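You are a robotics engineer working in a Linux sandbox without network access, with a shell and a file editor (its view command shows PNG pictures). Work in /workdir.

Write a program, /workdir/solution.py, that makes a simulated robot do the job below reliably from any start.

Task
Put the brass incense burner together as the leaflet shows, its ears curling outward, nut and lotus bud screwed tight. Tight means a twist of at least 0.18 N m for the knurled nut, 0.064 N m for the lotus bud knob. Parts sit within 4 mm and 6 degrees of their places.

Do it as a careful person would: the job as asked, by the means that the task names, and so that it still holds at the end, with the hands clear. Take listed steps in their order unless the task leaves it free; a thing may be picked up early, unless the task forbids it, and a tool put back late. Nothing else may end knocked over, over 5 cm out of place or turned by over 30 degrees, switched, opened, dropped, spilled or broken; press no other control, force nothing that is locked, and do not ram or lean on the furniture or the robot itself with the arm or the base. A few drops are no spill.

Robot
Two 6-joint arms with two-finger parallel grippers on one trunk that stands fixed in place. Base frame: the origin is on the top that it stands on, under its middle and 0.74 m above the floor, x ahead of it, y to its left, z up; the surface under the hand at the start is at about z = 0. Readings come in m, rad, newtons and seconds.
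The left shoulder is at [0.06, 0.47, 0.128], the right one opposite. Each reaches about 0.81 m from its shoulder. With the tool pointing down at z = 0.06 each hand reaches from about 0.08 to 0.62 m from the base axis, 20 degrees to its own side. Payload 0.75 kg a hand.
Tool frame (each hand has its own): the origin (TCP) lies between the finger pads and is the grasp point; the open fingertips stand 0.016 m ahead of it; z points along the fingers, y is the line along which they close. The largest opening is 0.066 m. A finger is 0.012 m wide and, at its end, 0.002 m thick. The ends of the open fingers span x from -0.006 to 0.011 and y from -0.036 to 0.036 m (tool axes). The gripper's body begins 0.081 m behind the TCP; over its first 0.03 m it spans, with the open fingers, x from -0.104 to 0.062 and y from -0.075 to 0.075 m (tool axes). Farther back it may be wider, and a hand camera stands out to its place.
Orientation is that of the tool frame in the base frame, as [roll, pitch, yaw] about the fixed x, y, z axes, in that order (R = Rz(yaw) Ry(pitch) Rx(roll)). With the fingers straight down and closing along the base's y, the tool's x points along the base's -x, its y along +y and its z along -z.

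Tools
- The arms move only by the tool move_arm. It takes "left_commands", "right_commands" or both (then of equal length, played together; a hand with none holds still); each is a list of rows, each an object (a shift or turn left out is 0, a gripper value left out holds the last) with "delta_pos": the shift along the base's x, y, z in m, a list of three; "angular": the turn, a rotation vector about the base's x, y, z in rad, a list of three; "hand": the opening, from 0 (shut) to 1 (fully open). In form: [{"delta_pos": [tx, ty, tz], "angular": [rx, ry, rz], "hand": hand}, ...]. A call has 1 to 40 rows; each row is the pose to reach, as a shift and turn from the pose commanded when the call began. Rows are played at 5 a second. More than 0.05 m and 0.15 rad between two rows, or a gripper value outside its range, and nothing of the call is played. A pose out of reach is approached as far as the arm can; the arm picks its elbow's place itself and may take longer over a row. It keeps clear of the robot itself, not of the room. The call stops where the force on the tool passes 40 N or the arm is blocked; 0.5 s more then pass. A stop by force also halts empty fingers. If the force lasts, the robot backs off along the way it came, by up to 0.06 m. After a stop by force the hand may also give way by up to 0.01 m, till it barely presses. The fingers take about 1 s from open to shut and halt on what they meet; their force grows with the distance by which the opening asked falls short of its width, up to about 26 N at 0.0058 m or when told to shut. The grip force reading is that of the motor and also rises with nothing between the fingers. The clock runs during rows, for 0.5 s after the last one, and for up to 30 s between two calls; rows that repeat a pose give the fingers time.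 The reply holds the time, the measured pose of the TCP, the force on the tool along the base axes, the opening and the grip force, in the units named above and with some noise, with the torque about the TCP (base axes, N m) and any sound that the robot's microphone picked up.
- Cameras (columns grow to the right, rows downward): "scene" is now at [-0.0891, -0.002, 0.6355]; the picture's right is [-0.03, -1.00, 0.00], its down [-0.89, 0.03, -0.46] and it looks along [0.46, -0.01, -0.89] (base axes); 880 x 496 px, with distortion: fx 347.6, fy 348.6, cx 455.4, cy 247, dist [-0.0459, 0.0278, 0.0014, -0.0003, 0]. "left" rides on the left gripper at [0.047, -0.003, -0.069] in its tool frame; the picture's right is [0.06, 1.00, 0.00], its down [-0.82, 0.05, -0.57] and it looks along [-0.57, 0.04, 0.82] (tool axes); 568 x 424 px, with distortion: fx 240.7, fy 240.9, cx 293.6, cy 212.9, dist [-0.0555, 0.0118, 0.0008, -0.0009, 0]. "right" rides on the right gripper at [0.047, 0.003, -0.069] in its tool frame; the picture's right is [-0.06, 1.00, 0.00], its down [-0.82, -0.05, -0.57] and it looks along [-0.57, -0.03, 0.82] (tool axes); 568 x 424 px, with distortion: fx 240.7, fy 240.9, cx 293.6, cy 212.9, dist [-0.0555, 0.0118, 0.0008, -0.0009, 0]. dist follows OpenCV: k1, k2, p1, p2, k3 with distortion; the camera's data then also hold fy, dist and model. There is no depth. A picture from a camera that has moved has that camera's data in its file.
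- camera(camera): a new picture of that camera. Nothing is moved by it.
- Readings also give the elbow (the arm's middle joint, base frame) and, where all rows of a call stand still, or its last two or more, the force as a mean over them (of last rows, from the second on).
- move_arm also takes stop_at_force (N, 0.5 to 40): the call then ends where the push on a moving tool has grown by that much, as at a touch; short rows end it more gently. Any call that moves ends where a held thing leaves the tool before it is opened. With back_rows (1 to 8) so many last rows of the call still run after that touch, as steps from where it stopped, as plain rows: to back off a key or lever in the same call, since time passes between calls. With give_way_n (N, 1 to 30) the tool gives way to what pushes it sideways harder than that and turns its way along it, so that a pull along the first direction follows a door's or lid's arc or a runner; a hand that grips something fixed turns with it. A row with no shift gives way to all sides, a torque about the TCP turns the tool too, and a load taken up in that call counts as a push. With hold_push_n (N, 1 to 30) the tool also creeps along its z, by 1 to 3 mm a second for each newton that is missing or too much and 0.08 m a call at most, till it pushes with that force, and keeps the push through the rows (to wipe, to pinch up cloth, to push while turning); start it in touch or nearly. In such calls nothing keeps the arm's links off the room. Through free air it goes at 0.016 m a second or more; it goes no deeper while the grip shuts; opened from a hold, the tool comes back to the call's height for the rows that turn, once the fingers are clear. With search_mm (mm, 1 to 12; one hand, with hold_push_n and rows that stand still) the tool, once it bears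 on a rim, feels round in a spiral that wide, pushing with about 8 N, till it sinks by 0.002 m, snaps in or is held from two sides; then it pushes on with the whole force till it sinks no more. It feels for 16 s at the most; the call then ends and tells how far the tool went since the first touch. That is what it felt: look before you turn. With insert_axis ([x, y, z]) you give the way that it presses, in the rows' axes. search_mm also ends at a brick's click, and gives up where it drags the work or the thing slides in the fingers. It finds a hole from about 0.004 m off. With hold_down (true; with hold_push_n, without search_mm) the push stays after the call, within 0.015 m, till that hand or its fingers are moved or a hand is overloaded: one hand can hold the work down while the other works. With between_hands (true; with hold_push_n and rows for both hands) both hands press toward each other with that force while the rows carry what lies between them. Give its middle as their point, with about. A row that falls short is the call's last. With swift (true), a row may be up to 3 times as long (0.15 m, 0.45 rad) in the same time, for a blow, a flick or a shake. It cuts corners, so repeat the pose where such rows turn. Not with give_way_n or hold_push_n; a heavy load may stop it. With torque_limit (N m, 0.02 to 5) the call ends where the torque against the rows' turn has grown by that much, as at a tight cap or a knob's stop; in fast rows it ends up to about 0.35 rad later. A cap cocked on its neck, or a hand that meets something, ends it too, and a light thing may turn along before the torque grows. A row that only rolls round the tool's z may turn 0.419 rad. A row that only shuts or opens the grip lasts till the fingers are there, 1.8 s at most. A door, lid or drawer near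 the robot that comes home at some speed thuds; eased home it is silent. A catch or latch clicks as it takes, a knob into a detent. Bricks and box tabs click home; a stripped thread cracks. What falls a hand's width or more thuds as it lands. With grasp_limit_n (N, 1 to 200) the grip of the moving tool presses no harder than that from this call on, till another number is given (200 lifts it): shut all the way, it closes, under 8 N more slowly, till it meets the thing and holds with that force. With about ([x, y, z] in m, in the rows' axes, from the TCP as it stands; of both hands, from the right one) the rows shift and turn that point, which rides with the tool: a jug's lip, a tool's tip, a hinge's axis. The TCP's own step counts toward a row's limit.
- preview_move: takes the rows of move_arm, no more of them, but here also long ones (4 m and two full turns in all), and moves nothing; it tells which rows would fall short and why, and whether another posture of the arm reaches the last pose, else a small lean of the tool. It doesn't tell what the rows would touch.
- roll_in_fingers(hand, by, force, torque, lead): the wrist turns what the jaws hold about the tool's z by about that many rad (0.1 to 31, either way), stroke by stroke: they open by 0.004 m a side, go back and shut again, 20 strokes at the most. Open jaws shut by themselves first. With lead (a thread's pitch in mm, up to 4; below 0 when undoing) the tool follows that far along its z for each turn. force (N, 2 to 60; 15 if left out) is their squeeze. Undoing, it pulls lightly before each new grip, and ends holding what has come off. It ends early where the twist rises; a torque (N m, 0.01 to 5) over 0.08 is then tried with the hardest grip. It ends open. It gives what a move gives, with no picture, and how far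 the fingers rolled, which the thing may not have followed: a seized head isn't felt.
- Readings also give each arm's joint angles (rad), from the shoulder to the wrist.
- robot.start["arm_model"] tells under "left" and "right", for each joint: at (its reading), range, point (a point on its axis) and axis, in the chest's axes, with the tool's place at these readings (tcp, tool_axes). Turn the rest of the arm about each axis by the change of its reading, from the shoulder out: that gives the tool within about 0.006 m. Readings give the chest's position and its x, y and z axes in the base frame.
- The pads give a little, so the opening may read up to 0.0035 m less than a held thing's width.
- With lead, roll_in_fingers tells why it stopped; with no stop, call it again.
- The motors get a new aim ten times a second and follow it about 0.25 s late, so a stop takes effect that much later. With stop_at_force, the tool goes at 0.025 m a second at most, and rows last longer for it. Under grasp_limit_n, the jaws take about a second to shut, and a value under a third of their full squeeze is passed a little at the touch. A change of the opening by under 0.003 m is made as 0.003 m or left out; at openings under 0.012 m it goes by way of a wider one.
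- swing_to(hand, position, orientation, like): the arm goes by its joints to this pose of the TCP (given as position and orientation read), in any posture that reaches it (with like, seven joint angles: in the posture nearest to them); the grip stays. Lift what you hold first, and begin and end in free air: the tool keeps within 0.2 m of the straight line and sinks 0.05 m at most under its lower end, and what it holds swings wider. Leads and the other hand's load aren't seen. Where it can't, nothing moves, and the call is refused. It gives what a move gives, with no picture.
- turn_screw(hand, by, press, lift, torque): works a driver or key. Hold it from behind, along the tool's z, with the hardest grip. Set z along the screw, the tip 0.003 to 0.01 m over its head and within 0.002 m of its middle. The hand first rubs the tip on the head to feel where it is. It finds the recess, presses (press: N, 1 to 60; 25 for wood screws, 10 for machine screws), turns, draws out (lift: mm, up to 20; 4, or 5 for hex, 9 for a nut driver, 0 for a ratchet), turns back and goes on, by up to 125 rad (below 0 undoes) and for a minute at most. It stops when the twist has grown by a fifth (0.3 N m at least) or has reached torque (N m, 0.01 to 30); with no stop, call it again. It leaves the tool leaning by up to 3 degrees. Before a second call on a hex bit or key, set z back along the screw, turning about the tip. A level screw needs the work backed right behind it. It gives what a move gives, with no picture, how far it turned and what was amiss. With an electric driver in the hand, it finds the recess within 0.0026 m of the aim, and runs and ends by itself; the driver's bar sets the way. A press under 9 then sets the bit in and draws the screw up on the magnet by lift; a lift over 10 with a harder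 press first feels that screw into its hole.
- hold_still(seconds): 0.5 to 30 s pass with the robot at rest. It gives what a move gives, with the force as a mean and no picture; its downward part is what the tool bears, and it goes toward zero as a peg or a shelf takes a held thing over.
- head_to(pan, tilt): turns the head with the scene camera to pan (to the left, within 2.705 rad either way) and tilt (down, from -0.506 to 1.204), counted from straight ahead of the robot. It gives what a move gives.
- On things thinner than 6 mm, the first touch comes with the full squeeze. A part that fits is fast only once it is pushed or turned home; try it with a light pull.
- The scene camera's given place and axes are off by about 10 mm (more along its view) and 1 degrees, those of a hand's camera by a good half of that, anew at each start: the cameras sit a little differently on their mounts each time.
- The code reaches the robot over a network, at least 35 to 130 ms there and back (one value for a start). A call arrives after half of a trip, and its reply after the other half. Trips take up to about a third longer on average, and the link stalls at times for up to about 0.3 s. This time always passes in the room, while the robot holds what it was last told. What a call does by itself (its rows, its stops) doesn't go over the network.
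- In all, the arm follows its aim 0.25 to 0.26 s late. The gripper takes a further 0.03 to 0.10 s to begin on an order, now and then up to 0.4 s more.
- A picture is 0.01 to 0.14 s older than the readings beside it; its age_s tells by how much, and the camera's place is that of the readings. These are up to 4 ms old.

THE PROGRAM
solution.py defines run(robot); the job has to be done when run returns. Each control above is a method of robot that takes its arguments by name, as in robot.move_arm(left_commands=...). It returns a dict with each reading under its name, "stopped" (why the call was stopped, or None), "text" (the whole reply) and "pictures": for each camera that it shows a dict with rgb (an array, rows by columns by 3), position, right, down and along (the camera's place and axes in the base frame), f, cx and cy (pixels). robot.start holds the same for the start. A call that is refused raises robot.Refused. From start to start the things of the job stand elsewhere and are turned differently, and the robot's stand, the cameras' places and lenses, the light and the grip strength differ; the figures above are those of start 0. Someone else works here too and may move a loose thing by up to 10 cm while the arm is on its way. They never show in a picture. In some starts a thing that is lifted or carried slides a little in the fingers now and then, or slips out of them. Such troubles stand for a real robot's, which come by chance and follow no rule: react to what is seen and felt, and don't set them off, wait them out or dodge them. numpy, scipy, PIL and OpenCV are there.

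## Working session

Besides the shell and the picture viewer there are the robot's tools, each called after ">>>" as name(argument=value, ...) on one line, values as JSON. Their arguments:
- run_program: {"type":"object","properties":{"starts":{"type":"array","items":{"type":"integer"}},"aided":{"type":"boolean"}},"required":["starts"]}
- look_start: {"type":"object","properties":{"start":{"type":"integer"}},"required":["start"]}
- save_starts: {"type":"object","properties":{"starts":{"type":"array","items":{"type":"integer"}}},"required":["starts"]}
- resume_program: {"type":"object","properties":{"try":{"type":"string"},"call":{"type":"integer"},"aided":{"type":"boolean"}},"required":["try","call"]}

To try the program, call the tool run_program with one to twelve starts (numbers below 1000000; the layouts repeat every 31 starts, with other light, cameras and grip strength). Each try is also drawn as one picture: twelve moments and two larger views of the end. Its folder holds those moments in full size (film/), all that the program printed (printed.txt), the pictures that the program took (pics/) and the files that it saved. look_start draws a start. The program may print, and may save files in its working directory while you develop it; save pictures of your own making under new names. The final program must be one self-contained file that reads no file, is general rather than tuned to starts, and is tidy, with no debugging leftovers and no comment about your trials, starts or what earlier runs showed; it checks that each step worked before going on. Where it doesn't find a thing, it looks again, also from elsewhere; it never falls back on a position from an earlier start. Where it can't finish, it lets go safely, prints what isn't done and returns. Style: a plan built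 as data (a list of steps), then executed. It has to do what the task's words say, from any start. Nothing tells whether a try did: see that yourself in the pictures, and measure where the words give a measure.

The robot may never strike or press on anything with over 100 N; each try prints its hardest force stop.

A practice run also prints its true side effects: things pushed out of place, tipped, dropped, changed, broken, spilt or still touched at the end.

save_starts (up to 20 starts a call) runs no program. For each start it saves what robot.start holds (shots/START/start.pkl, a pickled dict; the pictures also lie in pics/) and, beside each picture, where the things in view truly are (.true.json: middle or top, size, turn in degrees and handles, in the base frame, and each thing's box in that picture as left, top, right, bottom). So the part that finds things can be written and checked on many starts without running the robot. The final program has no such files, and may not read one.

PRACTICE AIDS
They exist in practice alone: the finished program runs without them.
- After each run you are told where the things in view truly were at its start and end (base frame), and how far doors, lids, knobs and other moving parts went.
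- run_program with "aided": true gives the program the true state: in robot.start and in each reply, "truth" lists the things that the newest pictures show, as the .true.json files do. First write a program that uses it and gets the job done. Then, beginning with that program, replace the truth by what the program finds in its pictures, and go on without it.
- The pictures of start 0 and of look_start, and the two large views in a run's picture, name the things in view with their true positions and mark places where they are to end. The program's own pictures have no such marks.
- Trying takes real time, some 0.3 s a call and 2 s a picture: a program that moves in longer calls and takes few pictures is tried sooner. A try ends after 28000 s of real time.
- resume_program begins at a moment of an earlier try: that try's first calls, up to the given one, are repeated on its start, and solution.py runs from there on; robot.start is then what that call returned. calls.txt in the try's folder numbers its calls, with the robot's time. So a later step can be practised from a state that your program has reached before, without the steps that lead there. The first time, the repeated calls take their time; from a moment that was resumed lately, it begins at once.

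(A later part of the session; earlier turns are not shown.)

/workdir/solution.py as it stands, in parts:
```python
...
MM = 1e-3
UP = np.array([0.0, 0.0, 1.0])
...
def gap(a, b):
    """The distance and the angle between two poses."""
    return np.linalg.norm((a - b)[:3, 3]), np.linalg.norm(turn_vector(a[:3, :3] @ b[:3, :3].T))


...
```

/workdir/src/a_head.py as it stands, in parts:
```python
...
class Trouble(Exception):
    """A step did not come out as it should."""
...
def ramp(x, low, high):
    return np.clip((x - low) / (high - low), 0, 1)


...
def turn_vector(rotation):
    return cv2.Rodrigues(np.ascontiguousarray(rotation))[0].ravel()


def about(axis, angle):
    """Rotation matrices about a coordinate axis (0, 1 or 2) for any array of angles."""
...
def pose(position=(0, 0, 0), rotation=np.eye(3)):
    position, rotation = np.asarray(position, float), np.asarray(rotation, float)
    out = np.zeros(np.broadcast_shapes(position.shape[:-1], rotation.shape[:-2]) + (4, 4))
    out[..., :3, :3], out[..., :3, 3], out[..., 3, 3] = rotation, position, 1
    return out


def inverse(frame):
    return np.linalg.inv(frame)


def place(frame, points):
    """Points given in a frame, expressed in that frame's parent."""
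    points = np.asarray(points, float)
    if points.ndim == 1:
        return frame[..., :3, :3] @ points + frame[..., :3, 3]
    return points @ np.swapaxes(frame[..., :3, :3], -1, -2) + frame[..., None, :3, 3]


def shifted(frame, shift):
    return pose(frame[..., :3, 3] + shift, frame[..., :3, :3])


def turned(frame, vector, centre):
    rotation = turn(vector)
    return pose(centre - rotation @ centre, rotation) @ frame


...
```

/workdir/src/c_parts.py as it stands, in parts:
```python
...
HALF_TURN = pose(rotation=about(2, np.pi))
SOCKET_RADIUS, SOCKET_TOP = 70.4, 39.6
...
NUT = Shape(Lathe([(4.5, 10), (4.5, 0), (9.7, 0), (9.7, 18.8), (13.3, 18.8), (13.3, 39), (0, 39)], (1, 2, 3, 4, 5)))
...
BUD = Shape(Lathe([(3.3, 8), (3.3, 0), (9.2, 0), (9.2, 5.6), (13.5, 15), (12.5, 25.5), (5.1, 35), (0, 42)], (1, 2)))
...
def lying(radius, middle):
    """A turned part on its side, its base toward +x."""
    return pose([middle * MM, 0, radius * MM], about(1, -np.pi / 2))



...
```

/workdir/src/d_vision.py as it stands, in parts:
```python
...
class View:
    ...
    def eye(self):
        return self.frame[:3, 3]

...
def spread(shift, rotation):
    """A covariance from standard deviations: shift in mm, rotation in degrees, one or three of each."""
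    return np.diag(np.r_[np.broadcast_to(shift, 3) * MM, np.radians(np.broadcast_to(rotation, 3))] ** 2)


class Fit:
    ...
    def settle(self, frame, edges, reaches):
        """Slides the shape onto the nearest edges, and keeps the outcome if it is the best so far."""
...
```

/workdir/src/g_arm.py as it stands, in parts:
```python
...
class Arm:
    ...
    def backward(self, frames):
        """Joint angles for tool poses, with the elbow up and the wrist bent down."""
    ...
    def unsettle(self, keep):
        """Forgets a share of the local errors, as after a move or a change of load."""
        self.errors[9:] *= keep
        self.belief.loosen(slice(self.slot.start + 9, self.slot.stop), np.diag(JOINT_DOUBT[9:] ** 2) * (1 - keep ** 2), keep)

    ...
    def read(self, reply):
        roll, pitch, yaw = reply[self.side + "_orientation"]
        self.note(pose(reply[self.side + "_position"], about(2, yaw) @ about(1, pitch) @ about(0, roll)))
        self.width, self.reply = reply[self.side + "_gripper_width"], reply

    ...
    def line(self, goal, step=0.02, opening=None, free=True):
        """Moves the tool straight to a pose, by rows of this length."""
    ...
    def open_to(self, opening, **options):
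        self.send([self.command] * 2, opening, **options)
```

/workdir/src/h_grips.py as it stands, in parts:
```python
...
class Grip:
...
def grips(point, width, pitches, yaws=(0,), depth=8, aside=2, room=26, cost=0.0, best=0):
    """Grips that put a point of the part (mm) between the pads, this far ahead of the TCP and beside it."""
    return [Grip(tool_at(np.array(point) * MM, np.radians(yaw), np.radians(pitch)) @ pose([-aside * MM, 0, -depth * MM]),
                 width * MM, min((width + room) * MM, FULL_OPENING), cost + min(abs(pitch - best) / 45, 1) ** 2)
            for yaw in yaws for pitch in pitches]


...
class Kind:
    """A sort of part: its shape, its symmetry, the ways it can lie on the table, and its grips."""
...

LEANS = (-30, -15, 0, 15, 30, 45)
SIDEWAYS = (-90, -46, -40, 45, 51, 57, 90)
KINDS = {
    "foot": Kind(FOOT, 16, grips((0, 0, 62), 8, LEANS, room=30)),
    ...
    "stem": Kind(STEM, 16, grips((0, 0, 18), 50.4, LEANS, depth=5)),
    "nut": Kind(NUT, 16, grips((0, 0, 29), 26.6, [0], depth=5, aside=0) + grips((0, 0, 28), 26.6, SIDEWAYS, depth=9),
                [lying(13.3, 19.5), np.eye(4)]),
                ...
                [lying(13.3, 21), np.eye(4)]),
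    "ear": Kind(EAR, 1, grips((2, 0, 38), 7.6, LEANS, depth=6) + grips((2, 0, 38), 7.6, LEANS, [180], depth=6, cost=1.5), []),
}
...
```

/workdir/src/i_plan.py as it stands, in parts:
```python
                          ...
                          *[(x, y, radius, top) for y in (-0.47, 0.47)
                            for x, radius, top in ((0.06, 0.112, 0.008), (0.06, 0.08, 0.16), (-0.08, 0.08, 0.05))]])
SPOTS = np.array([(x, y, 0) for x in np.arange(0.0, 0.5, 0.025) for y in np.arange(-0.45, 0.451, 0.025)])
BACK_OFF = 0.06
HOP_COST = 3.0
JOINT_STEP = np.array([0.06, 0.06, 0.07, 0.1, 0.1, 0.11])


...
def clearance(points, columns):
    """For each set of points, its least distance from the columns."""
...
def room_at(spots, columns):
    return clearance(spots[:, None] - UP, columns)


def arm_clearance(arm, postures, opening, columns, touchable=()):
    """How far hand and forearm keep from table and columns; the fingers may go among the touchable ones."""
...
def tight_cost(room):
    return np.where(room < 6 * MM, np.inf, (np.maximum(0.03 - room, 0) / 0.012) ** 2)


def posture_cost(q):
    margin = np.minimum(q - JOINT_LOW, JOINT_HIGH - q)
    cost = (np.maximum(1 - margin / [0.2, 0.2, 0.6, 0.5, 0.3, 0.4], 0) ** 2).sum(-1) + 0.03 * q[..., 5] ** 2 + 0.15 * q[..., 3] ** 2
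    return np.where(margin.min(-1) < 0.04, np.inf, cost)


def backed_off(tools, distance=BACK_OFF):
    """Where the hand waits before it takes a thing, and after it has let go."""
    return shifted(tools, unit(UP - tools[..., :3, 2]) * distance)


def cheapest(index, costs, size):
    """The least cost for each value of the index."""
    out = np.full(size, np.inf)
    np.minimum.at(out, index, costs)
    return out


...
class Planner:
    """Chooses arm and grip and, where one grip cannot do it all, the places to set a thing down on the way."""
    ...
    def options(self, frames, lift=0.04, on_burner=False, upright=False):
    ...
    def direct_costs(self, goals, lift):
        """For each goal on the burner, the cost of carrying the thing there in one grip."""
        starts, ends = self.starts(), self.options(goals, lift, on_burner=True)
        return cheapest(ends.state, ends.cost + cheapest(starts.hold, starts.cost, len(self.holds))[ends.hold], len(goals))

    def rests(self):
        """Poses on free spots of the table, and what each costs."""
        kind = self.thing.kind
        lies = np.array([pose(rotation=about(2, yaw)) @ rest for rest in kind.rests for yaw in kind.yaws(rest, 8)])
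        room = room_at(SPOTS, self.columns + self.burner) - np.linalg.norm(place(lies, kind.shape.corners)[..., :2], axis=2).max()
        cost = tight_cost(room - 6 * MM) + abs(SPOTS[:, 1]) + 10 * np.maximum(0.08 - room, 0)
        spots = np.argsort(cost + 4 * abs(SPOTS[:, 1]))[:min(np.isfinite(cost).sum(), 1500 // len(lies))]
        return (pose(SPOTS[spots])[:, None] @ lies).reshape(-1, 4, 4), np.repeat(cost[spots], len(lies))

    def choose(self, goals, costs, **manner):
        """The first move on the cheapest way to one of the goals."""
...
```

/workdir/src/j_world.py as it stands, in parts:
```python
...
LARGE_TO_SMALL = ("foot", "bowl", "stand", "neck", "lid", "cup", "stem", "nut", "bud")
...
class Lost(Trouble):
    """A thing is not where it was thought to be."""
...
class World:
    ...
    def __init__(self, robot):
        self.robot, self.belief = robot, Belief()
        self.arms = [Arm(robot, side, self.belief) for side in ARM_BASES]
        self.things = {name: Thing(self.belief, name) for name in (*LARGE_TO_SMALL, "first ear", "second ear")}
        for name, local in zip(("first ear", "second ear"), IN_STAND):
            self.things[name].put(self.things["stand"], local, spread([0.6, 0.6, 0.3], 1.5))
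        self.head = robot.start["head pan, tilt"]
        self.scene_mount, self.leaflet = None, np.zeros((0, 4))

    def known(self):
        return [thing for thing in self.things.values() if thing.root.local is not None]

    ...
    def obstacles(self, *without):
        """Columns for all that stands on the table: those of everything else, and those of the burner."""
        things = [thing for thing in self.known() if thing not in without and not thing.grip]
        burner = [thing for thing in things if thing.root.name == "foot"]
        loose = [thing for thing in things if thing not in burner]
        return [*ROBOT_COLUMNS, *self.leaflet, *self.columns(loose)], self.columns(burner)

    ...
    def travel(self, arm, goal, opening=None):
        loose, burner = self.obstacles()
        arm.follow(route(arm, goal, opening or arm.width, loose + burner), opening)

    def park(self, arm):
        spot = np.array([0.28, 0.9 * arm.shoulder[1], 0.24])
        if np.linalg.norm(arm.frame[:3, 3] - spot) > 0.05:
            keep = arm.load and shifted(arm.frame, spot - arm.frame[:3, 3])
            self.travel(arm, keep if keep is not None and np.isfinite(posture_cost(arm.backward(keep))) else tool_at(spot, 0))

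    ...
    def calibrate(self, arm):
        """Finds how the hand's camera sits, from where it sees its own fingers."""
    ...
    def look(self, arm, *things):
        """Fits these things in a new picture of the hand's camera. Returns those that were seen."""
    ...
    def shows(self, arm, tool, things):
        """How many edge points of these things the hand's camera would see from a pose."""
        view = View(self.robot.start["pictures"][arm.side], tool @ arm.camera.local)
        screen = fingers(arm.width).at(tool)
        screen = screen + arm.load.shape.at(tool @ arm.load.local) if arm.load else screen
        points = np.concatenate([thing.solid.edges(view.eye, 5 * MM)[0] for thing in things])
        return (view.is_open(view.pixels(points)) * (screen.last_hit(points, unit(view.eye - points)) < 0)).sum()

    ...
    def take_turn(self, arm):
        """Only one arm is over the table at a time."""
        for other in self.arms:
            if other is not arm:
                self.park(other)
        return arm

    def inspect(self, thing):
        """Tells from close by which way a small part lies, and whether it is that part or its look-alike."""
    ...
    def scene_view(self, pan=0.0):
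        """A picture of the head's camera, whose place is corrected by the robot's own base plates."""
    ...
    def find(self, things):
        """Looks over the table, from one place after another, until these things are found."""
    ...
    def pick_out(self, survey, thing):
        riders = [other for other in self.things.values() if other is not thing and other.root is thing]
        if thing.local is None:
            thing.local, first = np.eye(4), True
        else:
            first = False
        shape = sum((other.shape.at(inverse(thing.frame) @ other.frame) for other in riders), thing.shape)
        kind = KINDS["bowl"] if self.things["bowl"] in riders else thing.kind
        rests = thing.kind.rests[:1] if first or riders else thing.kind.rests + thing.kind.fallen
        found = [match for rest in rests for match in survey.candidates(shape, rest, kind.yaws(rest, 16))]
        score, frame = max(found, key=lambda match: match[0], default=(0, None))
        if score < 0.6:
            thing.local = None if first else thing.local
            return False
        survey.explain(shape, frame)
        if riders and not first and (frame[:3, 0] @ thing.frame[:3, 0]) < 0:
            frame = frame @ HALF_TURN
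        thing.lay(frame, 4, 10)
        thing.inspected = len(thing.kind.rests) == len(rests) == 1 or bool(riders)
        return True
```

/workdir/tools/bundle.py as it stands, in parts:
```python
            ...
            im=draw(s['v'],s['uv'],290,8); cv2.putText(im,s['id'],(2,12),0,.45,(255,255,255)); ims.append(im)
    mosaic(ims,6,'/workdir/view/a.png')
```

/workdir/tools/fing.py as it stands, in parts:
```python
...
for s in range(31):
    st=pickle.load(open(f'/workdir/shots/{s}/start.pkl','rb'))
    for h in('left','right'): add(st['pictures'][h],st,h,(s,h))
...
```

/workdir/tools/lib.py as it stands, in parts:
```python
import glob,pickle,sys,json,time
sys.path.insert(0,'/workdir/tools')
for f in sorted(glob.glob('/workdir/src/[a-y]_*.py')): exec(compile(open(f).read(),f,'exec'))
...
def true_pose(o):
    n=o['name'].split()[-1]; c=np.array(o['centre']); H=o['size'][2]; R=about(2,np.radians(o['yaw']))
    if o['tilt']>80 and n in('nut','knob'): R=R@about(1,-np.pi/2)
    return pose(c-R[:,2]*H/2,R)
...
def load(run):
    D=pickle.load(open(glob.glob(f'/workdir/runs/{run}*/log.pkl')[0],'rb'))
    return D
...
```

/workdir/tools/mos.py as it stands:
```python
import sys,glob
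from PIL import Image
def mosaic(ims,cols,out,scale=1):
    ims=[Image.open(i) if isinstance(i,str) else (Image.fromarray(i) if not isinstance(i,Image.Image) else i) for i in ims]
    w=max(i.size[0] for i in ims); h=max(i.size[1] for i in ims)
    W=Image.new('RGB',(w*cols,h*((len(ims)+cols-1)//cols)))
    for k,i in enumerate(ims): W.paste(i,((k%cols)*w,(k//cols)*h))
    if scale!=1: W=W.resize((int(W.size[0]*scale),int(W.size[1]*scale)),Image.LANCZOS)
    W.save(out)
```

```bash
cd /workdir; sed -i 's/kind.yaws(rest, 16))\]/kind.yaws(rest, 16 if kind.round else 48))]/' src/j_world.py
cat > src/k_work.py <<'E'

# ---------------------------------------------------------------- doing the work

PECKS = [np.zeros(3)] * 2 + [about(2, 2.4 * k) @ [0.75 * MM * np.sqrt(k), 0, 0] for k in range(1, 16)]


@dataclass
class Step:
    """A part goes on a support: where, how deep it slides in (mm), with what play, and what shows the place."""
    part: str
    support: str
    seats: list
    depth: float
    play: float
    marks: tuple
    torque: float = 0.0

    @property
    def lift(self):
        return (self.depth + 25) * MM


class Work(World):
    """The skills: choosing the site, taking, setting down, fitting and screwing."""

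    def begin(self):
        for arm in self.arms:
            self.calibrate(arm)
            self.park(arm)
            self.calibrate(arm)
        self.find([self.things[name] for name in LARGE_TO_SMALL])

    # ------------------------------------------------------------ where to build

    def ear_costs(self, bowls):
        """For each pose of the bowl, how hard it is to bring the ears from their stand to both sockets."""
        ear = self.things["first ear"]
        planner = Planner(self.arms, ear, self.obstacles(ear)[0], [])
        costs = planner.direct_costs((bowls[:, None] @ np.array(IN_BOWL)).reshape(-1, 4, 4), 0.045)
        return np.minimum(costs, 15).reshape(-1, 2).sum(1)

    def sites(self):
        """Poses for the foot, the present one first, and how hard the work would be at each."""
        foot, bud = self.things["foot"], self.things["bud"]
        loose = self.obstacles(foot)[0]
        spots = SPOTS[(room_at(SPOTS, loose) > 0.078) & (abs(SPOTS[:, 1]) < 0.3)]
        spots = np.r_[foot.frame[None, :3, 3], spots]
        bowls = pose(spots + ON_ROD[2] * UP)[:, None] @ pose(rotation=about(2, np.arange(6) * np.pi / 6))
        costs = self.ear_costs(bowls.reshape(-1, 4, 4)).reshape(len(spots), -1).min(1)
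        tops = Planner(self.arms, bud, loose, []).options(pose(spots + 0.18 * UP), 0.03, upright=True)
        costs += 4 * np.minimum(cheapest(tops.state, tops.cost, len(spots)), 10)
        costs += 100 * np.maximum(0.13 - room_at(spots, [column for column in loose if column[3] > 0.2]), 0)
        for name in ("nut", "bud", "lid", "cup", "neck", "stand"):
            costs += 30 * np.maximum(0.16 - np.linalg.norm((spots - self.things[name].middle)[:, :2], axis=1), 0)
        costs[1:] += tight_cost(room_at(spots[1:], loose) - 0.066) + 1.5 * HOP_COST
        return pose(spots, foot.frame[:3, :3]), costs

    def set_out(self, step):
        foot = self.things[step.part]
        sites, costs = self.sites()
        if costs.argmin() or foot.grip:
            self.carry(foot, lambda: (sites[1:], costs[1:]), lambda move: self.set_down(foot, move.end))

    # ------------------------------------------------------------ taking and setting down

    def carry(self, thing, goals, finish, **manner):
        """Brings a thing to one of the goals, by way of the table where it has to change grips."""
        for _ in range(5):
            if not thing.inspected and not thing.grip:
                self.inspect(thing)
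            if not thing.grip:
                self.take(thing, self.planner(thing).choose(*goals(), **manner))
            move = self.planner(thing).choose(*goals(), **manner)
            if move.final:
                return finish(move)
            self.set_down(thing, move.end)
        raise Trouble(f"the {thing.name} does not get to its place")

    def see(self, arm, thing):
        if not self.look(arm, thing):
            raise Lost(thing)

    def take(self, thing, move):
        arm, grip = self.take_turn(move.arm), move.grip
        held = inverse(thing.frame) @ move.start @ grip.frame
        self.travel(arm, backed_off(thing.frame @ held), grip.opening)
        if isinstance(thing.parent, Thing) and not self.look(arm, thing.parent):
            raise Lost(thing.root)
        self.see(arm, thing)
        thing.failed.append((arm, thing.frame @ held))
        for distance in (0.035, 0.018):
            arm.settle(backed_off(thing.frame @ held, distance), 2.5 * MM)
            self.see(arm, thing)
        arm.settle(thing.frame @ held, 1.5 * MM, 0.008)
        self.look(arm, thing)
        if gap(arm.frame, thing.frame @ held)[0] > 2 * MM:
            arm.settle(thing.frame @ held, 1.5 * MM, 0.008)
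        arm.open_to(0)
        if not -0.005 < arm.width - grip.width < 0.004 or arm.width < 0.3 * grip.width:
            arm.open_to(grip.opening)
            raise Lost(thing)
        self.attach(arm, thing, grip, held)
        arm.line(shifted(arm.frame, 0.035 * UP), 0.008, free=False)
        arm.unsettle(0.5)
        self.check_load(arm)

    def attach(self, arm, thing, grip, held):
        """The closing fingers centre the thing and square it up; along the pads it stays as it was."""
        nominal, actual = inverse(held), inverse(arm.frame) @ thing.frame
        local = turned(nominal, turn_vector(actual[:3, :3] @ nominal[:3, :3].T) * [0, 1, 0], np.zeros(3))
        local = shifted(local, (place(actual, held[:3, 3]) - place(local, held[:3, 3])) * [1, 0, 1])
        thing.put(arm, local, spread([1.2, 0.4, 1.2], [1.5, 2, 1.5]))
        thing.grip, arm.load = Grip(inverse(local), arm.width, grip.opening, 0), thing

    def check_load(self, arm, *marks):
        """Makes sure that the thing is still in the hand, and sees how it sits there. Returns the marks seen."""
        thing = arm.load
        if arm.width < thing.grip.width - max(0.25 * thing.grip.width, 1.5 * MM):
            self.detach(arm)
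            raise Lost(thing)
        seen = self.look(arm, thing, *marks)
        thing.grip.frame = inverse(thing.local)
        return seen

    def detach(self, arm):
        thing, frame = arm.load, arm.load.frame
        thing.grip = arm.load = None
        thing.lay(frame, 3, 5)

    def lower(self, arm, aim, height, lowest, stride=0.008):
        """Lowers the load stride by stride till it is borne or has reached the lowest height. Returns its height."""
        def level():
            return (arm.frame - aim)[2, 3]
        while height > lowest:
            height = max(height - stride, lowest)
            arm.line(shifted(aim, height * UP), 0.003, free=False)
            if level() > height + 3.5 * MM:
                break
        return level()

    def let_go(self, arm):
        opening = arm.load.grip.opening
        arm.open_to(min(arm.width + 0.008, opening))
        arm.open_to(opening)
        self.detach(arm)

    def withdraw(self, arm, distance=0.045):
        arm.line(backed_off(arm.frame, distance), 0.01, free=False)
        arm.unsettle(0.7)

    def set_down(self, thing, frame):
        arm = thing.parent
        frame = levelled(frame)
        self.travel(arm, shifted(frame, 0.035 * UP) @ inverse(thing.local))
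        self.check_load(arm)
        aim = frame @ inverse(thing.local)
        arm.settle(shifted(aim, 0.016 * UP), 3 * MM)
        self.lower(arm, aim, 0.016, -0.016, 0.004)
        self.let_go(arm)
        thing.lay(shifted(frame, (thing.frame - frame)[:3, 3] * [1, 1, 0]), 3, 4)
        self.withdraw(arm)
        self.see(arm, thing)
        thing.failed.clear()

    # ------------------------------------------------------------ fitting a part

    def seats(self, step):
        """The poses that the part may end in, and what speaks against each."""
        support, part = self.things[step.support], self.things[step.part]
        frames = support.frame @ np.array(step.seats)
        if step.part == "bowl":
            return frames, self.ear_costs(frames)
        if part.kind is KINDS["ear"]:
            taken = [min(np.linalg.norm(other.frame[:3, 3] - frame[:3, 3]) for other in self.known() if other is not part) < 0.01
                     for frame in frames]
            near = np.linalg.norm(frames[:, :3, 3] - self.things["stand"].middle, axis=1)
            return frames, np.where(taken, np.inf, 50 * (near.max() - near))
        return frames, np.zeros(len(frames))

    def put_on(self, step):
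        thing = self.things[step.part]
        self.carry(thing, lambda: self.seats(step), lambda move: self.fit_in(step, move),
                   lift=step.lift, on_burner=True, upright=bool(step.torque))

    def vantage(self, arm, hover, marks):
        """A pose beside the hovering one from which the load hides the marks least."""
        offsets = [about(2, angle) @ [radius, 0, 0.3 * radius] for radius in (0.03, 0.06, 0.09) for angle in np.arange(8) * np.pi / 4]
        tools = shifted(hover, np.array([0 * UP, *offsets]))
        loose, burner = self.obstacles()
        postures = arm.backward(tools)
        room = np.minimum(arm_clearance(arm, postures, arm.width, loose + burner),
                          clearance(place(tools @ arm.load.local, arm.load.shape.corners), loose + burner))
        shown = np.array([self.shows(arm, tool, marks) for tool in tools])
        costs = (0.2 * (posture_cost(postures) + tight_cost(room + 0.005)) - 6 * np.sqrt(shown / (shown.max() + 1))
                 + 20 * np.linalg.norm((tools - hover)[:, :3, 3], axis=1))
        return tools[costs.argmin()]

    def fit_in(self, step, move):
        thing, support, arm = self.things[step.part], self.things[step.support], move.arm
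        marks, depth = [self.things[name] for name in step.marks], step.depth * MM
        seat = inverse(support.frame) @ move.end

        def aim(height=0.0):
            return shifted(support.frame @ seat, height * UP) @ inverse(thing.local)

        self.travel(arm, self.vantage(arm, aim(step.lift), marks))
        if not set(self.check_load(arm, *marks)) & set(marks):
            raise Lost(support.root)
        arm.settle(aim(depth + 0.015), 2 * MM)
        self.check_load(arm, *marks)
        probe = min(depth, 0.006)
        for offset in PECKS:
            arm.settle(shifted(aim(depth + 0.005), offset), 0.7 * MM)
            self.check_load(arm, *marks)
            target = shifted(aim(), offset)
            if gap(arm.frame, shifted(target, (depth + 0.005) * UP))[0] > 1.5 * MM:
                arm.settle(shifted(target, (depth + 0.005) * UP), 0.7 * MM)
            height = self.lower(arm, target, depth + 0.005, depth - probe - 0.001, 0.007)
            if height < depth - 0.55 * probe:
                break
        else:
            raise Trouble(f"the {thing.name} does not go in")
        height = self.lower(arm, target, height, -0.006)
        if step.torque:
            self.screw(arm, step)
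        else:
            self.let_go(arm)
        thing.put(support, seat, spread([step.play, step.play, 0.3], [0.4, 0.4, 3]))
        self.withdraw(arm)
        self.look(arm, *marks, thing)

    def screw(self, arm, step):
        raise NotImplementedError


def levelled(frame):
    return frame
E
cat > src/l_main.py <<'E'

# ---------------------------------------------------------------- the plan

def above(height, yaws=(0,)):
    return [pose(height * MM * UP, about(2, yaw)) for yaw in yaws]


ON_ROD = 58 * MM * UP
IN_BOWL = [side @ pose([SOCKET_RADIUS * MM, 0, 18 * MM]) for side in (np.eye(4), HALF_TURN)]
PLAN = [
    (Work.set_out, Step("foot", "", [], 0, 0, ())),
    (Work.put_on, Step("stem", "foot", above(22), 58, 1.5, ("foot",))),
    (Work.put_on, Step("bowl", "foot", above(58, np.arange(12) * np.pi / 12), 22, 0.4, ("foot", "stem"))),
    (Work.put_on, Step("nut", "foot", above(61), 19, 0.3, ("bowl",), torque=0.18)),
    (Work.put_on, Step("first ear", "bowl", IN_BOWL, 21.6, 0.5, ("bowl",))),
    (Work.put_on, Step("second ear", "bowl", IN_BOWL, 21.6, 0.5, ("bowl",))),
    (Work.put_on, Step("neck", "bowl", above(49.6), 6.4, 1.2, ("bowl",))),
    (Work.put_on, Step("cup", "neck", above(6), 22, 1.0, ("neck",))),
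    (Work.put_on, Step("lid", "neck", above(10.5), 31.5, 1.2, ("neck", "cup"))),
    (Work.put_on, Step("bud", "lid", above(61.6), 11.4, 0.3, ("lid",), torque=0.064)),
]
E
cat > /tmp/tp.py <<'E'
import sys; sys.path.insert(0,'/workdir/tools')
from lib import *
class R:
    def __init__(s,st): s.start=st
    def camera(s,camera): return dict(pictures=s.start['pictures'])
def desc(m):
    T=m.start@m.grip.frame; E=m.end@m.grip.frame
    return '%s%+.0f'%(m.arm.side[0],np.degrees(np.arcsin(-T[2,0])))
for s in eval(sys.argv[1]):
    st=pickle.load(open(f'/workdir/shots/{s}/start.pkl','rb')); w=Work(R(st)); t=time.time()
    w.viewpoints=lambda:[w.scene_view()]
    T=json.load(open(f'/workdir/shots/{s}/pics/000_scene.true.json'))['things']
    P={o['name'].split()[-1].replace('knob','bud'):o for o in T}
    w.find([w.things[n] for n in LARGE_TO_SMALL])
    for n in LARGE_TO_SMALL: w.things[n].lay(true_pose(P[n]),1,1)
    out=[]
    for act,step in PLAN:
        th=w.things[step.part]; hops=[]
        try:
            if step.part=='foot':
                sites,costs=w.sites(); hops.append('site %.1f->%.1f %s'%(costs[0],costs.min(),(sites[costs.argmin()]-sites[0])[:2,3]))
                if costs.argmin()==0: out.append(hops[0]); continue
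                goals=lambda:(sites[1:],costs[1:]); manner={}
            else: goals=lambda:w.seats(step); manner=dict(lift=step.lift,on_burner=True,upright=bool(step.torque))
            for k in range(5):
                m=w.planner(th).choose(*goals(),**manner); hops.append(desc(m)+('(%.0f)'%m.cost if k==0 else ''))
                if m.final: break
                th.lay(m.end,1,1)
            if step.support: sp=w.things[step.support]; th.put(sp,inverse(sp.frame)@m.end,spread(1,1))
            else: th.lay(m.end,1,1)
        except Trouble as e:
            hops.append('FAIL'); sp=w.things[step.support]; th.put(sp,step.seats[-1 if 'sec' in step.part else 0],spread(1,1))
        out.append(step.part.split()[-1]+':'+','.join(hops))
    print(s,' '.join(out),'%.0fs'%(time.time()-t),flush=True)
E
export OMP_NUM_THREADS=1; python /tmp/tp.py "range(0,31,2)" > /tmp/o1 2>&1 & python /tmp/tp.py "range(1,31,2)" > /tmp/o2 2>&1; wait; sort -n /tmp/o1 /tmp/o2
```

```text
0 site 5.6->5.6 [0. 0.] stem:r+0(0) bowl:l+0(6) nut:r-39(6),l+0 ear:l+15(3) ear:l+0(6) neck:r+0(0) cup:r+0(0) lid:l+15(0) bud:l-39(11),r+0 10s
1 site 7.6->7.6 [0. 0.] stem:l+0(0) bowl:r+0(6) nut:l+50(6),l+0 ear:r+0(3) ear:r+15(7) neck:l+0(0) cup:l+0(0) lid:r+15(0) bud:FAIL 10s
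2 foot:site 11.8->8.7 [ 0.24 -0.4 ],r+15(9) stem:l+0(3),r+0 bowl:r+0(4) nut:l-39(8),r+0 ear:r+0(2) ear:r+0(5) neck:r+30(2) cup:l-15(3),r+0 lid:r+0(0) bud:r-39(7),r+0 15s
3 site 7.9->7.9 [0. 0.] stem:r+0(0) bowl:l+0(7) nut:r+0(13),r-39,r+0 ear:l+30(4) ear:l+0(9) neck:r+0(0) cup:r+0(0) lid:l+15(1) bud:r-39(7),r+0 11s
4 site 6.5->6.5 [0. 0.] stem:r-15(0) bowl:l+0(6) nut:r+0(11),r-39,l+0 ear:l+15(3) ear:l+15(9) neck:r+0(0) cup:r+0(0) lid:l+15(0) bud:r-39(6),r+0 12s
5 site 7.2->7.2 [0. 0.] stem:r-15(0) bowl:l+0(7) nut:r+0(11),r-39,r+0 ear:l+30(5) ear:l+15(10) neck:r+0(0) cup:r+0(0) lid:l+15(1) bud:FAIL 13s
6 site 7.0->7.0 [0. 0.] stem:r+0(0) bowl:l+0(7) nut:r-33(6),r+0 ear:l+30(5) ear:l+0(9) neck:r-15(1) cup:r+0(0) lid:l+30(1) bud:FAIL 10s
7 site 8.4->8.4 [0. 0.] stem:r+0(0) bowl:l+0(8) nut:l-33(7),r+0 ear:l+30(5) ear:l+0(9) neck:r+0(0) cup:r+0(0) lid:l+30(1) bud:FAIL 11s
8 foot:site 19.4->8.7 [-0.36  0.39],r+30(10) stem:r-30(1) bowl:l+0(4) nut:FAIL ear:l+0(2) ear:l+0(7) neck:l+30(1) cup:r+30(2) lid:l+0(0) bud:r+0(11),r+50,l+0 10s
9 site 6.9->6.9 [0. 0.] stem:l+0(0) bowl:r+0(7) nut:l+50(9),l+0 ear:r+15(4) ear:r+15(7) neck:l+0(0) cup:l+0(0) lid:r+15(1) bud:l+0(11),l+50,l+0 15s
10 site 6.6->6.6 [0. 0.] stem:r+0(0) bowl:l+0(7) nut:l+0(12),l-39,r+0 ear:l+30(4) ear:l+0(9) neck:r+0(0) cup:r+0(0) lid:l+15(0) bud:r+50(7),r+0 13s
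11 foot:site 46.8->8.7 [-0.38  0.3 ],l+15(10) stem:l+45(3) bowl:l+0(4) nut:r-39(9),l+0 ear:l+0(2) ear:l+0(9) neck:r+0(3),l+15 cup:l+0(0) lid:l+0(0) bud:r-39(6),l+0 10s
12 site 6.4->6.4 [0. 0.] stem:l+0(0) bowl:r+0(6) nut:l+0(11),l-39,l+0 ear:r+0(3) ear:r+0(5) neck:l+0(0) cup:l+0(0) lid:r+15(0) bud:l+50(6),l+0 14s
13 site 7.1->7.1 [0. 0.] stem:r+0(0) bowl:l+0(7) nut:r+44(8),r+0 ear:l+30(4) ear:l+0(6) neck:r+0(0) cup:r+0(2) lid:l+15(1) bud:l+50(10),r+0 10s
14 foot:site 10.8->8.8 [-0.03 -0.3 ],r+0(9) stem:r+15(1) bowl:r+0(4) nut:FAIL ear:r+0(2) ear:r+0(5) neck:r+45(3) cup:l-15(3),r+0 lid:r+15(0) bud:l-39(6),r+0 14s
15 site 4.3->4.3 [0. 0.] stem:r+15(1) bowl:l+0(4) nut:FAIL ear:l+0(2) ear:l+0(9) neck:l+30(1) cup:r-30(1) lid:l+0(0) bud:FAIL 7s
16 site 8.2->8.2 [0. 0.] stem:l+0(0) bowl:r+0(7) nut:l-39(6),l+0 ear:r+30(5) ear:r+0(7) neck:l+0(0) cup:l-15(0) lid:l+15(0) bud:FAIL 14s
17 site 4.9->4.9 [0. 0.] stem:l-15(0) bowl:l+0(4) nut:r-39(6),l+0 ear:l+0(2) ear:l+0(6) neck:r+15(1) cup:r-30(1) lid:l+0(0) bud:l+50(7),l+0 8s
18 site 4.4->4.4 [0. 0.] stem:l+0(0) bowl:l+0(4) nut:FAIL ear:l+0(2) ear:l+0(8) neck:r-30(1) cup:r-30(1) lid:l+0(0) bud:l+50(6),l+0 7s
19 site 7.8->7.8 [0. 0.] stem:l+0(0) bowl:l+0(6) nut:FAIL ear:l-15(3) ear:l+45(11) neck:r+15(0) cup:r+15(0) lid:l+0(0) bud:l+50(7),l+0 13s
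20 site 8.6->8.6 [0. 0.] stem:r+0(0) bowl:l+0(5) nut:r+0(15),r-39,r+0 ear:l+0(3) ear:l+0(9) neck:r+0(0) cup:r+0(0) lid:l+0(0) bud:l+0(13),r+50,r+0 12s
21 site 7.4->7.4 [0. 0.] stem:r+15(0) bowl:l+0(7) nut:l-39(6),l+0 ear:r+30(5) ear:r+0(10) neck:l-15(1) cup:l+0(0) lid:r+30(1) bud:l+0(11),l+50,l+0 14s
22 foot:site 18.1->8.8 [-0.22  0.36],r+0(9) stem:r+0(0) bowl:l+0(5) nut:r+50(7),r+0 ear:l+0(3) ear:l+0(6) neck:r+0(0) cup:r+0(0) lid:r+15(0) bud:l+50(6),r+0 14s
23 foot:site 18.3->9.0 [-0.13 -0.33],r+30(10) stem:r+45(3) bowl:r+0(5) nut:l-39(6),r+0 ear:r+0(2) ear:r+0(3) neck:l+0(3),r+0 cup:l+0(3),r+0 lid:r-15(1) bud:r+50(6),r+0 25s
24 site 30.7->30.7 [0. 0.] stem:r+0(0) bowl:l+0(30) nut:l+0(13),l-39,r+0 ear:FAIL ear:l-15(10) neck:r+0(0) cup:r+0(0) lid:l+0(0) bud:l+0(13),l+50,l+0 17s
25 site 7.4->7.4 [0. 0.] stem:r+0(0) bowl:l+0(6) nut:r-33(6),l+0 ear:l+15(3) ear:l+0(9) neck:r+0(0) cup:r+0(0) lid:l+15(0) bud:r+0(11),r-39,r+0 14s
26 site 7.4->7.4 [0. 0.] stem:l+0(0) bowl:r+0(7) nut:l+0(11),l-39,l+0 ear:r+30(4) ear:r+0(9) neck:l+0(0) cup:l+0(0) lid:r+15(1) bud:r+50(7),l+0 14s
27 site 6.7->6.7 [0. 0.] stem:r+0(0) bowl:l+0(7) nut:r-33(7),r+0 ear:l+30(4) ear:l+0(9) neck:r+0(0) cup:r+0(0) lid:l+15(1) bud:r-39(6),r+0 11s
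28 foot:site 17.6->8.8 [-0.25  0.32],l+15(9) stem:r-30(2) bowl:l+0(4) nut:r-39(8),l+0 ear:l+0(2) ear:l+0(6) neck:r-30(2) cup:r+0(3),l+0 lid:l+15(0) bud:l-39(6),l+0 11s
29 foot:site 18.2->10.0 [-0.11  0.3 ],l+0(10) stem:l+0(0) bowl:l+0(6) nut:r+0(11),l-39,l+0 ear:l-15(3) ear:l+45(12) neck:l+45(3) cup:r+0(3),l+0 lid:l+0(0) bud:l+50(6),l+0 20s
30 site 4.4->4.4 [0. 0.] stem:l-15(4),r+0 bowl:r+0(5) nut:l-39(6),r+0 ear:r+0(2) ear:r+0(9) neck:l+45(3) cup:l+0(3),r+0 lid:r+0(0) bud:l+50(6),r+0 17s
```

```bash
cd /workdir; cat > /tmp/tv.py <<'E'
import sys; sys.path.insert(0,'/workdir/tools')
from lib import *
ims=[]
for s in eval(sys.argv[1]):
    im=cv2.imread(f'/workdir/shots/{s}/pics/000_scene.png')[90:440,200:710,::-1].copy()
    cv2.putText(im,str(s),(5,25),0,.8,(255,255,0),2); ims.append(im)
    T=json.load(open(f'/workdir/shots/{s}/pics/000_scene.true.json'))['things']
    print(s,[(o['name'].split()[-1],o['centre'][:2],o['yaw']) for o in T if o['name'].split()[-1] in('nut','knob','foot','stand')])
mosaic(ims,3,'/workdir/view/a.png')
E
python /tmp/tv.py "[8,14,15,18,19,24]"
```

```text
8 [('foot', [0.411, -0.142], -180.0), ('nut', [0.032, -0.302], 44.0), ('knob', [0.186, -0.068], -34.0), ('stand', [0.243, 0.224], -52.0)]
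14 [('foot', [0.128, 0.046], 93.0), ('nut', [0.079, 0.335], 170.0), ('knob', [0.249, 0.047], -95.0), ('stand', [0.293, -0.413], 74.0)]
15 [('foot', [0.219, 0.116], -155.0), ('nut', [0.074, 0.033], 98.0), ('knob', [0.451, -0.004], -149.0), ('stand', [0.319, 0.405], -86.0)]
18 [('foot', [0.25, 0.107], -56.0), ('nut', [0.094, -0.019], -54.0), ('knob', [0.298, 0.265], -171.0), ('stand', [0.294, 0.477], -84.0)]
19 [('foot', [0.272, 0.042], -91.0), ('nut', [0.242, -0.073], -31.0), ('knob', [0.195, 0.152], -100.0), ('stand', [0.182, 0.371], -111.0)]
24 [('foot', [0.204, 0.022], -97.0), ('nut', [0.24, 0.164], 116.0), ('knob', [0.337, 0.1], 89.0), ('stand', [0.213, 0.459], -107.0)]
```

View /workdir/view/a.png

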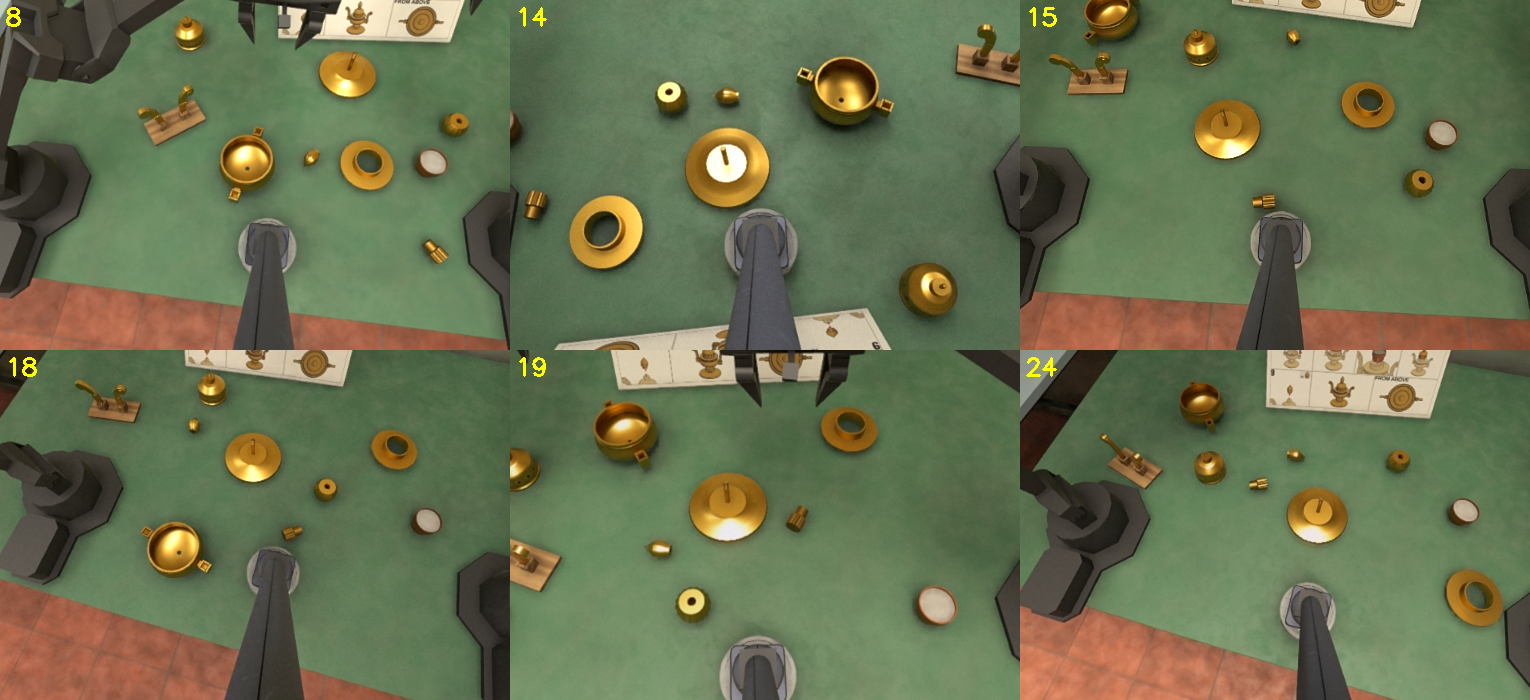

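```bash
cd /workdir; python - <<'E'
p='/workdir/src/h_grips.py'; s=open(p).read()
s=s.replace('''LEANS = (-30, -15, 0, 15, 30, 45)
SIDEWAYS = (-90, -46, -40, 45, 51, 57, 90)
''','''def small_part_grips(height, width, length):
    """From above on the axis for screwing, at a slant for standing it up, and by its ends where there is no room."""
    by_ends = pose(length / 2 * MM * UP, about(0, np.pi / 2))
    return (grips((0, 0, height), width, [0], depth=5, aside=0)
            + grips((0, 0, height), width, (-135, -112, -90, -68, -46, -40, 45, 51, 57, 68, 90, 112, 135), depth=9)
            + [Grip(by_ends @ grip.frame, grip.width, grip.opening, 3) for grip in grips((0, 0, 0), length, [0], room=20)])


LEANS = (-30, -15, 0, 15, 30, 45)
''')
a=s.index('    "nut": Kind'); b=s.index('    "ear": Kind')
s=s[:a]+'''    "nut": Kind(NUT, 16, small_part_grips(28.5, 26.6, 39), [lying(13.3, 19.5), np.eye(4)]),
    "bud": Kind(BUD, 16, small_part_grips(18.5, 27, 41), [lying(13.3, 21), np.eye(4)]),
'''+s[b:]
s=s.replace("7.6, LEANS, depth=6) + grips((2, 0, 38), 7.6, LEANS, [180]","7.6, (-45, *LEANS), depth=6) + grips((2, 0, 38), 7.6, (-45, *LEANS), [180]")
open(p,'w').write(s)
p='/workdir/src/i_plan.py'; s=open(p).read()
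s=s.replace("((0.06, 0.112, 0.008), (0.06, 0.08, 0.16), (-0.08, 0.08, 0.05))","((0.06, 0.112, 0.008), (0.06, 0.075, 0.085), (0.06, 0.05, 0.17), (-0.08, 0.08, 0.05))")
s=s.replace('''+ 10 * np.maximum(0.08 - room, 0)
''','''+ 10 * np.maximum(0.08 - room, 0)
        if self.burner:
            cost += 60 * np.maximum(ELBOW_ROOM - np.linalg.norm(SPOTS[:, :2] - self.burner[0][:2], axis=1), 0)
''').replace("HOP_COST = 3.0\n","HOP_COST = 3.0\nELBOW_ROOM = 0.19\n")
open(p,'w').write(s)
p='/workdir/src/k_work.py'; s=open(p).read()
s=s.replace('''for name in ("nut", "bud", "lid", "cup", "neck", "stand"):''','''for name in ("lid", "cup", "neck", "stand"):''')
s=s.replace("costs[1:] += tight_cost(room_at(spots[1:], loose) - 0.066) + 1.5 * HOP_COST","costs[1:] += tight_cost(room_at(spots[1:], loose) - 0.066) + 1.5 * HOP_COST + 5 * np.linalg.norm(spots[1:] - spots[0], axis=1)")
s=s.replace('''    # ------------------------------------------------------------ taking and''','''    def waiting_places(self, thing):
        """Where a small part may wait: standing if it can, and near the arm that will screw it on."""
        frames, costs = self.planner(thing).rests()
        shoulder = min((arm.shoulder for arm in self.arms), key=lambda at: np.linalg.norm(at - self.things["foot"].middle))
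        reach = np.linalg.norm((frames[:, :3, 3] - shoulder)[:, :2], axis=1)
        return frames, costs + 2 * HOP_COST * (frames[:, 2, 2] < 0.9) + 1.5 * HOP_COST * ramp(reach, 0.48, 0.54)

    def clear_away(self, step):
        """A small part that lies close to the foot is moved off while the hand can still get at it."""
        thing = self.things[step.part]
        if thing.grip or np.linalg.norm((thing.middle - self.things["foot"].middle)[:2]) < ELBOW_ROOM - 0.02:
            self.carry(thing, lambda: self.waiting_places(thing), lambda move: self.set_down(thing, move.end))

    # ------------------------------------------------------------ taking and''')
s=s.replace('''    seats: list
    depth: float
    play: float
    marks: tuple
''','''    seats: tuple = ()
    depth: float = 0.0
    play: float = 0.0
    marks: tuple = ()
''').replace("    support: str\n",'    support: str = ""\n')
open(p,'w').write(s)
p='/workdir/src/l_main.py'; s=open(p).read()
s=s.replace('''Step("foot", "", [], 0, 0, ())),
''','''Step("foot")),
    (Work.clear_away, Step("nut")),
    (Work.clear_away, Step("bud")),
''')
open(p,'w').write(s)
p='/tmp/tp.py'; s=open(p).read()
s=s.replace('''            else: goals=''','''            elif not step.support:
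                if np.linalg.norm((th.middle - w.things["foot"].middle)[:2]) > ELBOW_ROOM - 0.02: continue
                goals=lambda:w.waiting_places(th); manner={}; hops.append('*')
            else: goals=''').replace("hops.append('FAIL'); sp=w.things[step.support]; th.put(sp,step.seats[-1 if 'sec' in step.part else 0],spread(1,1))","hops.append('FAIL')\n            if step.support: sp=w.things[step.support]; th.put(sp,step.seats[-1 if 'sec' in step.part else 0],spread(1,1))")
open(p,'w').write(s)
E
export OMP_NUM_THREADS=1; python /tmp/tp.py "range(0,31,2)" > /tmp/o1 2>&1 & python /tmp/tp.py "range(1,31,2)" > /tmp/o2 2>&1; wait; sort -n /tmp/o1 /tmp/o2 | sed 's/\[0. 0.\]//; s/ stem:[lr][+-][0-9]*([012])//; s/ cup:[lr][+-][0-9]*([012])//; s/ neck:[lr][+-][0-9]*([012])//; s/ lid:[lr][+-][0-9]*([012])//'
```

```text
0 site 5.6->5.6  bowl:l+0(6) nut:r-39(6),l+0 ear:l+15(3) ear:l+0(5) bud:l-39(11),r+0 13s
1 site 6.1->6.1  nut:*,l-39(3) bud:*,l-33(7) bowl:r+0(6) nut:l+0(0) ear:r+0(3) ear:r+15(7) bud:l+0(0) 14s
2 foot:site 11.8->10.2 [-0.01 -0.05],l+0(10) bud:*,r-39(3) bowl:r+0(5) nut:l-39(9),l+0 ear:r+0(3) ear:r+0(6) bud:l+0(0) 17s
3 site 6.9->6.9  nut:*,r+0(8) bowl:l+0(7) nut:r-33(6),r+0 ear:l+30(4) ear:l+0(9) bud:r-39(7),r+0 18s
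4 site 6.5->6.5  bowl:l+0(6) nut:r+0(11),r-39,l+0 ear:l+15(3) ear:l+0(8) bud:r-39(6),r+0 14s
5 site 7.2->7.2  bowl:l+0(7) nut:r+0(11),r-39,r+0 ear:l+30(5) ear:l+0(8) bud:l+45(13),r+50,r+0 18s
6 site 7.0->7.0  bowl:l+0(7) nut:r-33(6),r+0 ear:l+30(5) ear:l+0(9) bud:r-22(16),l+50,r+0 14s
7 site 7.7->7.7  nut:*,r+0(8),r-39 bowl:l+0(8) nut:r+0(0) ear:l+30(5) ear:l+0(9) bud:l-22(12),r+50,r+0 18s
8 foot:site 19.5->10.1 [-0.06  0.24],r+15(11) bowl:l+0(4) nut:r-22(12),r-39,l+0 ear:l+0(2) ear:l+0(6) bud:r+0(11),r+50,l+0 16s
9 site 6.4->6.4  bowl:r+0(6) nut:l+50(9),l+0 ear:r+15(4) ear:r+0(6) bud:l+0(11),l+50,l+0 16s
10 site 6.5->6.5  nut:*,r-39(4) bowl:l+0(7) nut:r+0(0) ear:l+30(4) ear:l+0(9) bud:r+50(7),r+0 11s
11 foot:site 46.8->11.2 [-0.38  0.3 ],r+0(12) bowl:l+25(7) nut:r-39(9),r+0 ear:r-30(4) ear:l-15(9) bud:r-39(6),r+0 13s
12 site 6.0->6.0  bud:*,l+50(3) bowl:r+0(6) nut:l-33(11),l+0 ear:r+0(3) ear:r+0(5) bud:l+0(0) 14s
13 site 6.9->6.9  nut:*,r+44(5) bud:*,r+22(9) bowl:l+0(7) nut:r+0(0) ear:l+30(4) ear:l+0(6) bud:r+0(12),r+50,r+0 20s
14 site 9.7->9.7  bud:*,l-33(6) bowl:r+0(6) nut:l-22(17),r-39,r+0 ear:r+15(4) ear:r+0(9) bud:l+0(0) 18s
15 site 4.3->4.3  nut:*,r+45(15),r-39 bowl:l+0(4) nut:l+0(0) ear:l+0(2) ear:l+0(9) bud:r-22(12),l+50,l+0 16s
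16 site 7.3->7.3  bud:*,l+0(9) bowl:r+0(7) nut:l-39(6),l+0 ear:r+30(5) ear:r+0(7) bud:l-22(12),l+50,l+0 19s
17 site 5.0->5.0  bowl:l+0(4) nut:r-39(6),l+0 ear:l+0(2) ear:l+0(6) bud:l+50(7),l+0 8s
18 site 4.4->4.4  bud:*,l+0(8) bowl:l+0(4) nut:r+45(13),l-39,l+0 ear:l+0(2) ear:l+0(8) bud:l+0(12),r+50,l+0 18s
19 site 5.1->5.1  nut:*,l-33(4) bud:*,l+50(4) bowl:l+0(5) nut:l+0(0) ear:l+0(2) ear:l+0(3) bud:l+0(0) 11s
20 site 8.6->8.6  bowl:l+0(5) nut:r-22(12),r-39,r+0 ear:l+0(3) ear:l+0(9) bud:l+22(12),l+50,l+0 13s
21 site 7.4->7.4  bud:*,l+0(8) bowl:l+0(7) nut:l-39(6),l+0 ear:r+30(5) ear:r+0(10) bud:l+0(11),l+50,l+0 20s
22 foot:site 17.8->9.7 [-0.07  0.13],r+0(10) bud:*,l+50(3) bowl:l+0(4) nut:r+50(7),r+0 ear:l+0(2) ear:l+0(7) bud:l+0(0) 8s
23 foot:site 18.0->10.3 [ 0.07 -0.25],l+0(11) bud:*,r-39(3) bowl:r+0(6) nut:l-39(6),r+0 ear:r+15(3) ear:r+0(6) bud:l+0(0) 16s
24 site 5.4->5.4  nut:*,l-33(5) bud:*,r-39(3) bowl:l+0(5) nut:l+0(0) ear:l+0(3) ear:l+0(7) bud:l+0(0) 14s
25 site 7.4->7.4  nut:*,r-33(3) bowl:l+0(6) nut:r+0(0) ear:l+15(3) ear:l+0(9) bud:r+0(11),r+50,r+0 15s
26 site 6.7->6.7  bud:*,l+0(8) bowl:r+0(7) nut:l+0(11),l-39,l+0 ear:r+30(4) ear:r+0(9) bud:l+0(11),l+50,l+0 22s
27 site 6.7->6.7  bowl:l+0(7) nut:r-33(7),r+0 ear:l+30(4) ear:l+0(9) bud:r-39(6),r+0 12s
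28 foot:site 17.6->10.6 [-0.18  0.3 ],l+15(11) bowl:l+0(4) nut:r-39(8),l+0 ear:l+0(2) ear:l+0(6) cup:r+0(3),l+0 bud:l-39(6),l+0 13s
29 site 6.6->6.6  bowl:l+0(6) nut:r+0(11),r-39,l+0 ear:l+15(4) ear:l+0(8) bud:l+50(6),r+0 17s
30 site 4.4->4.4  stem:l-15(4),r+0 bowl:r+0(5) nut:l-39(6),r+0 ear:r+0(2) ear:r+0(9) neck:l+45(3) cup:l+0(3),r+0 bud:l+50(6),r+0 19s
```

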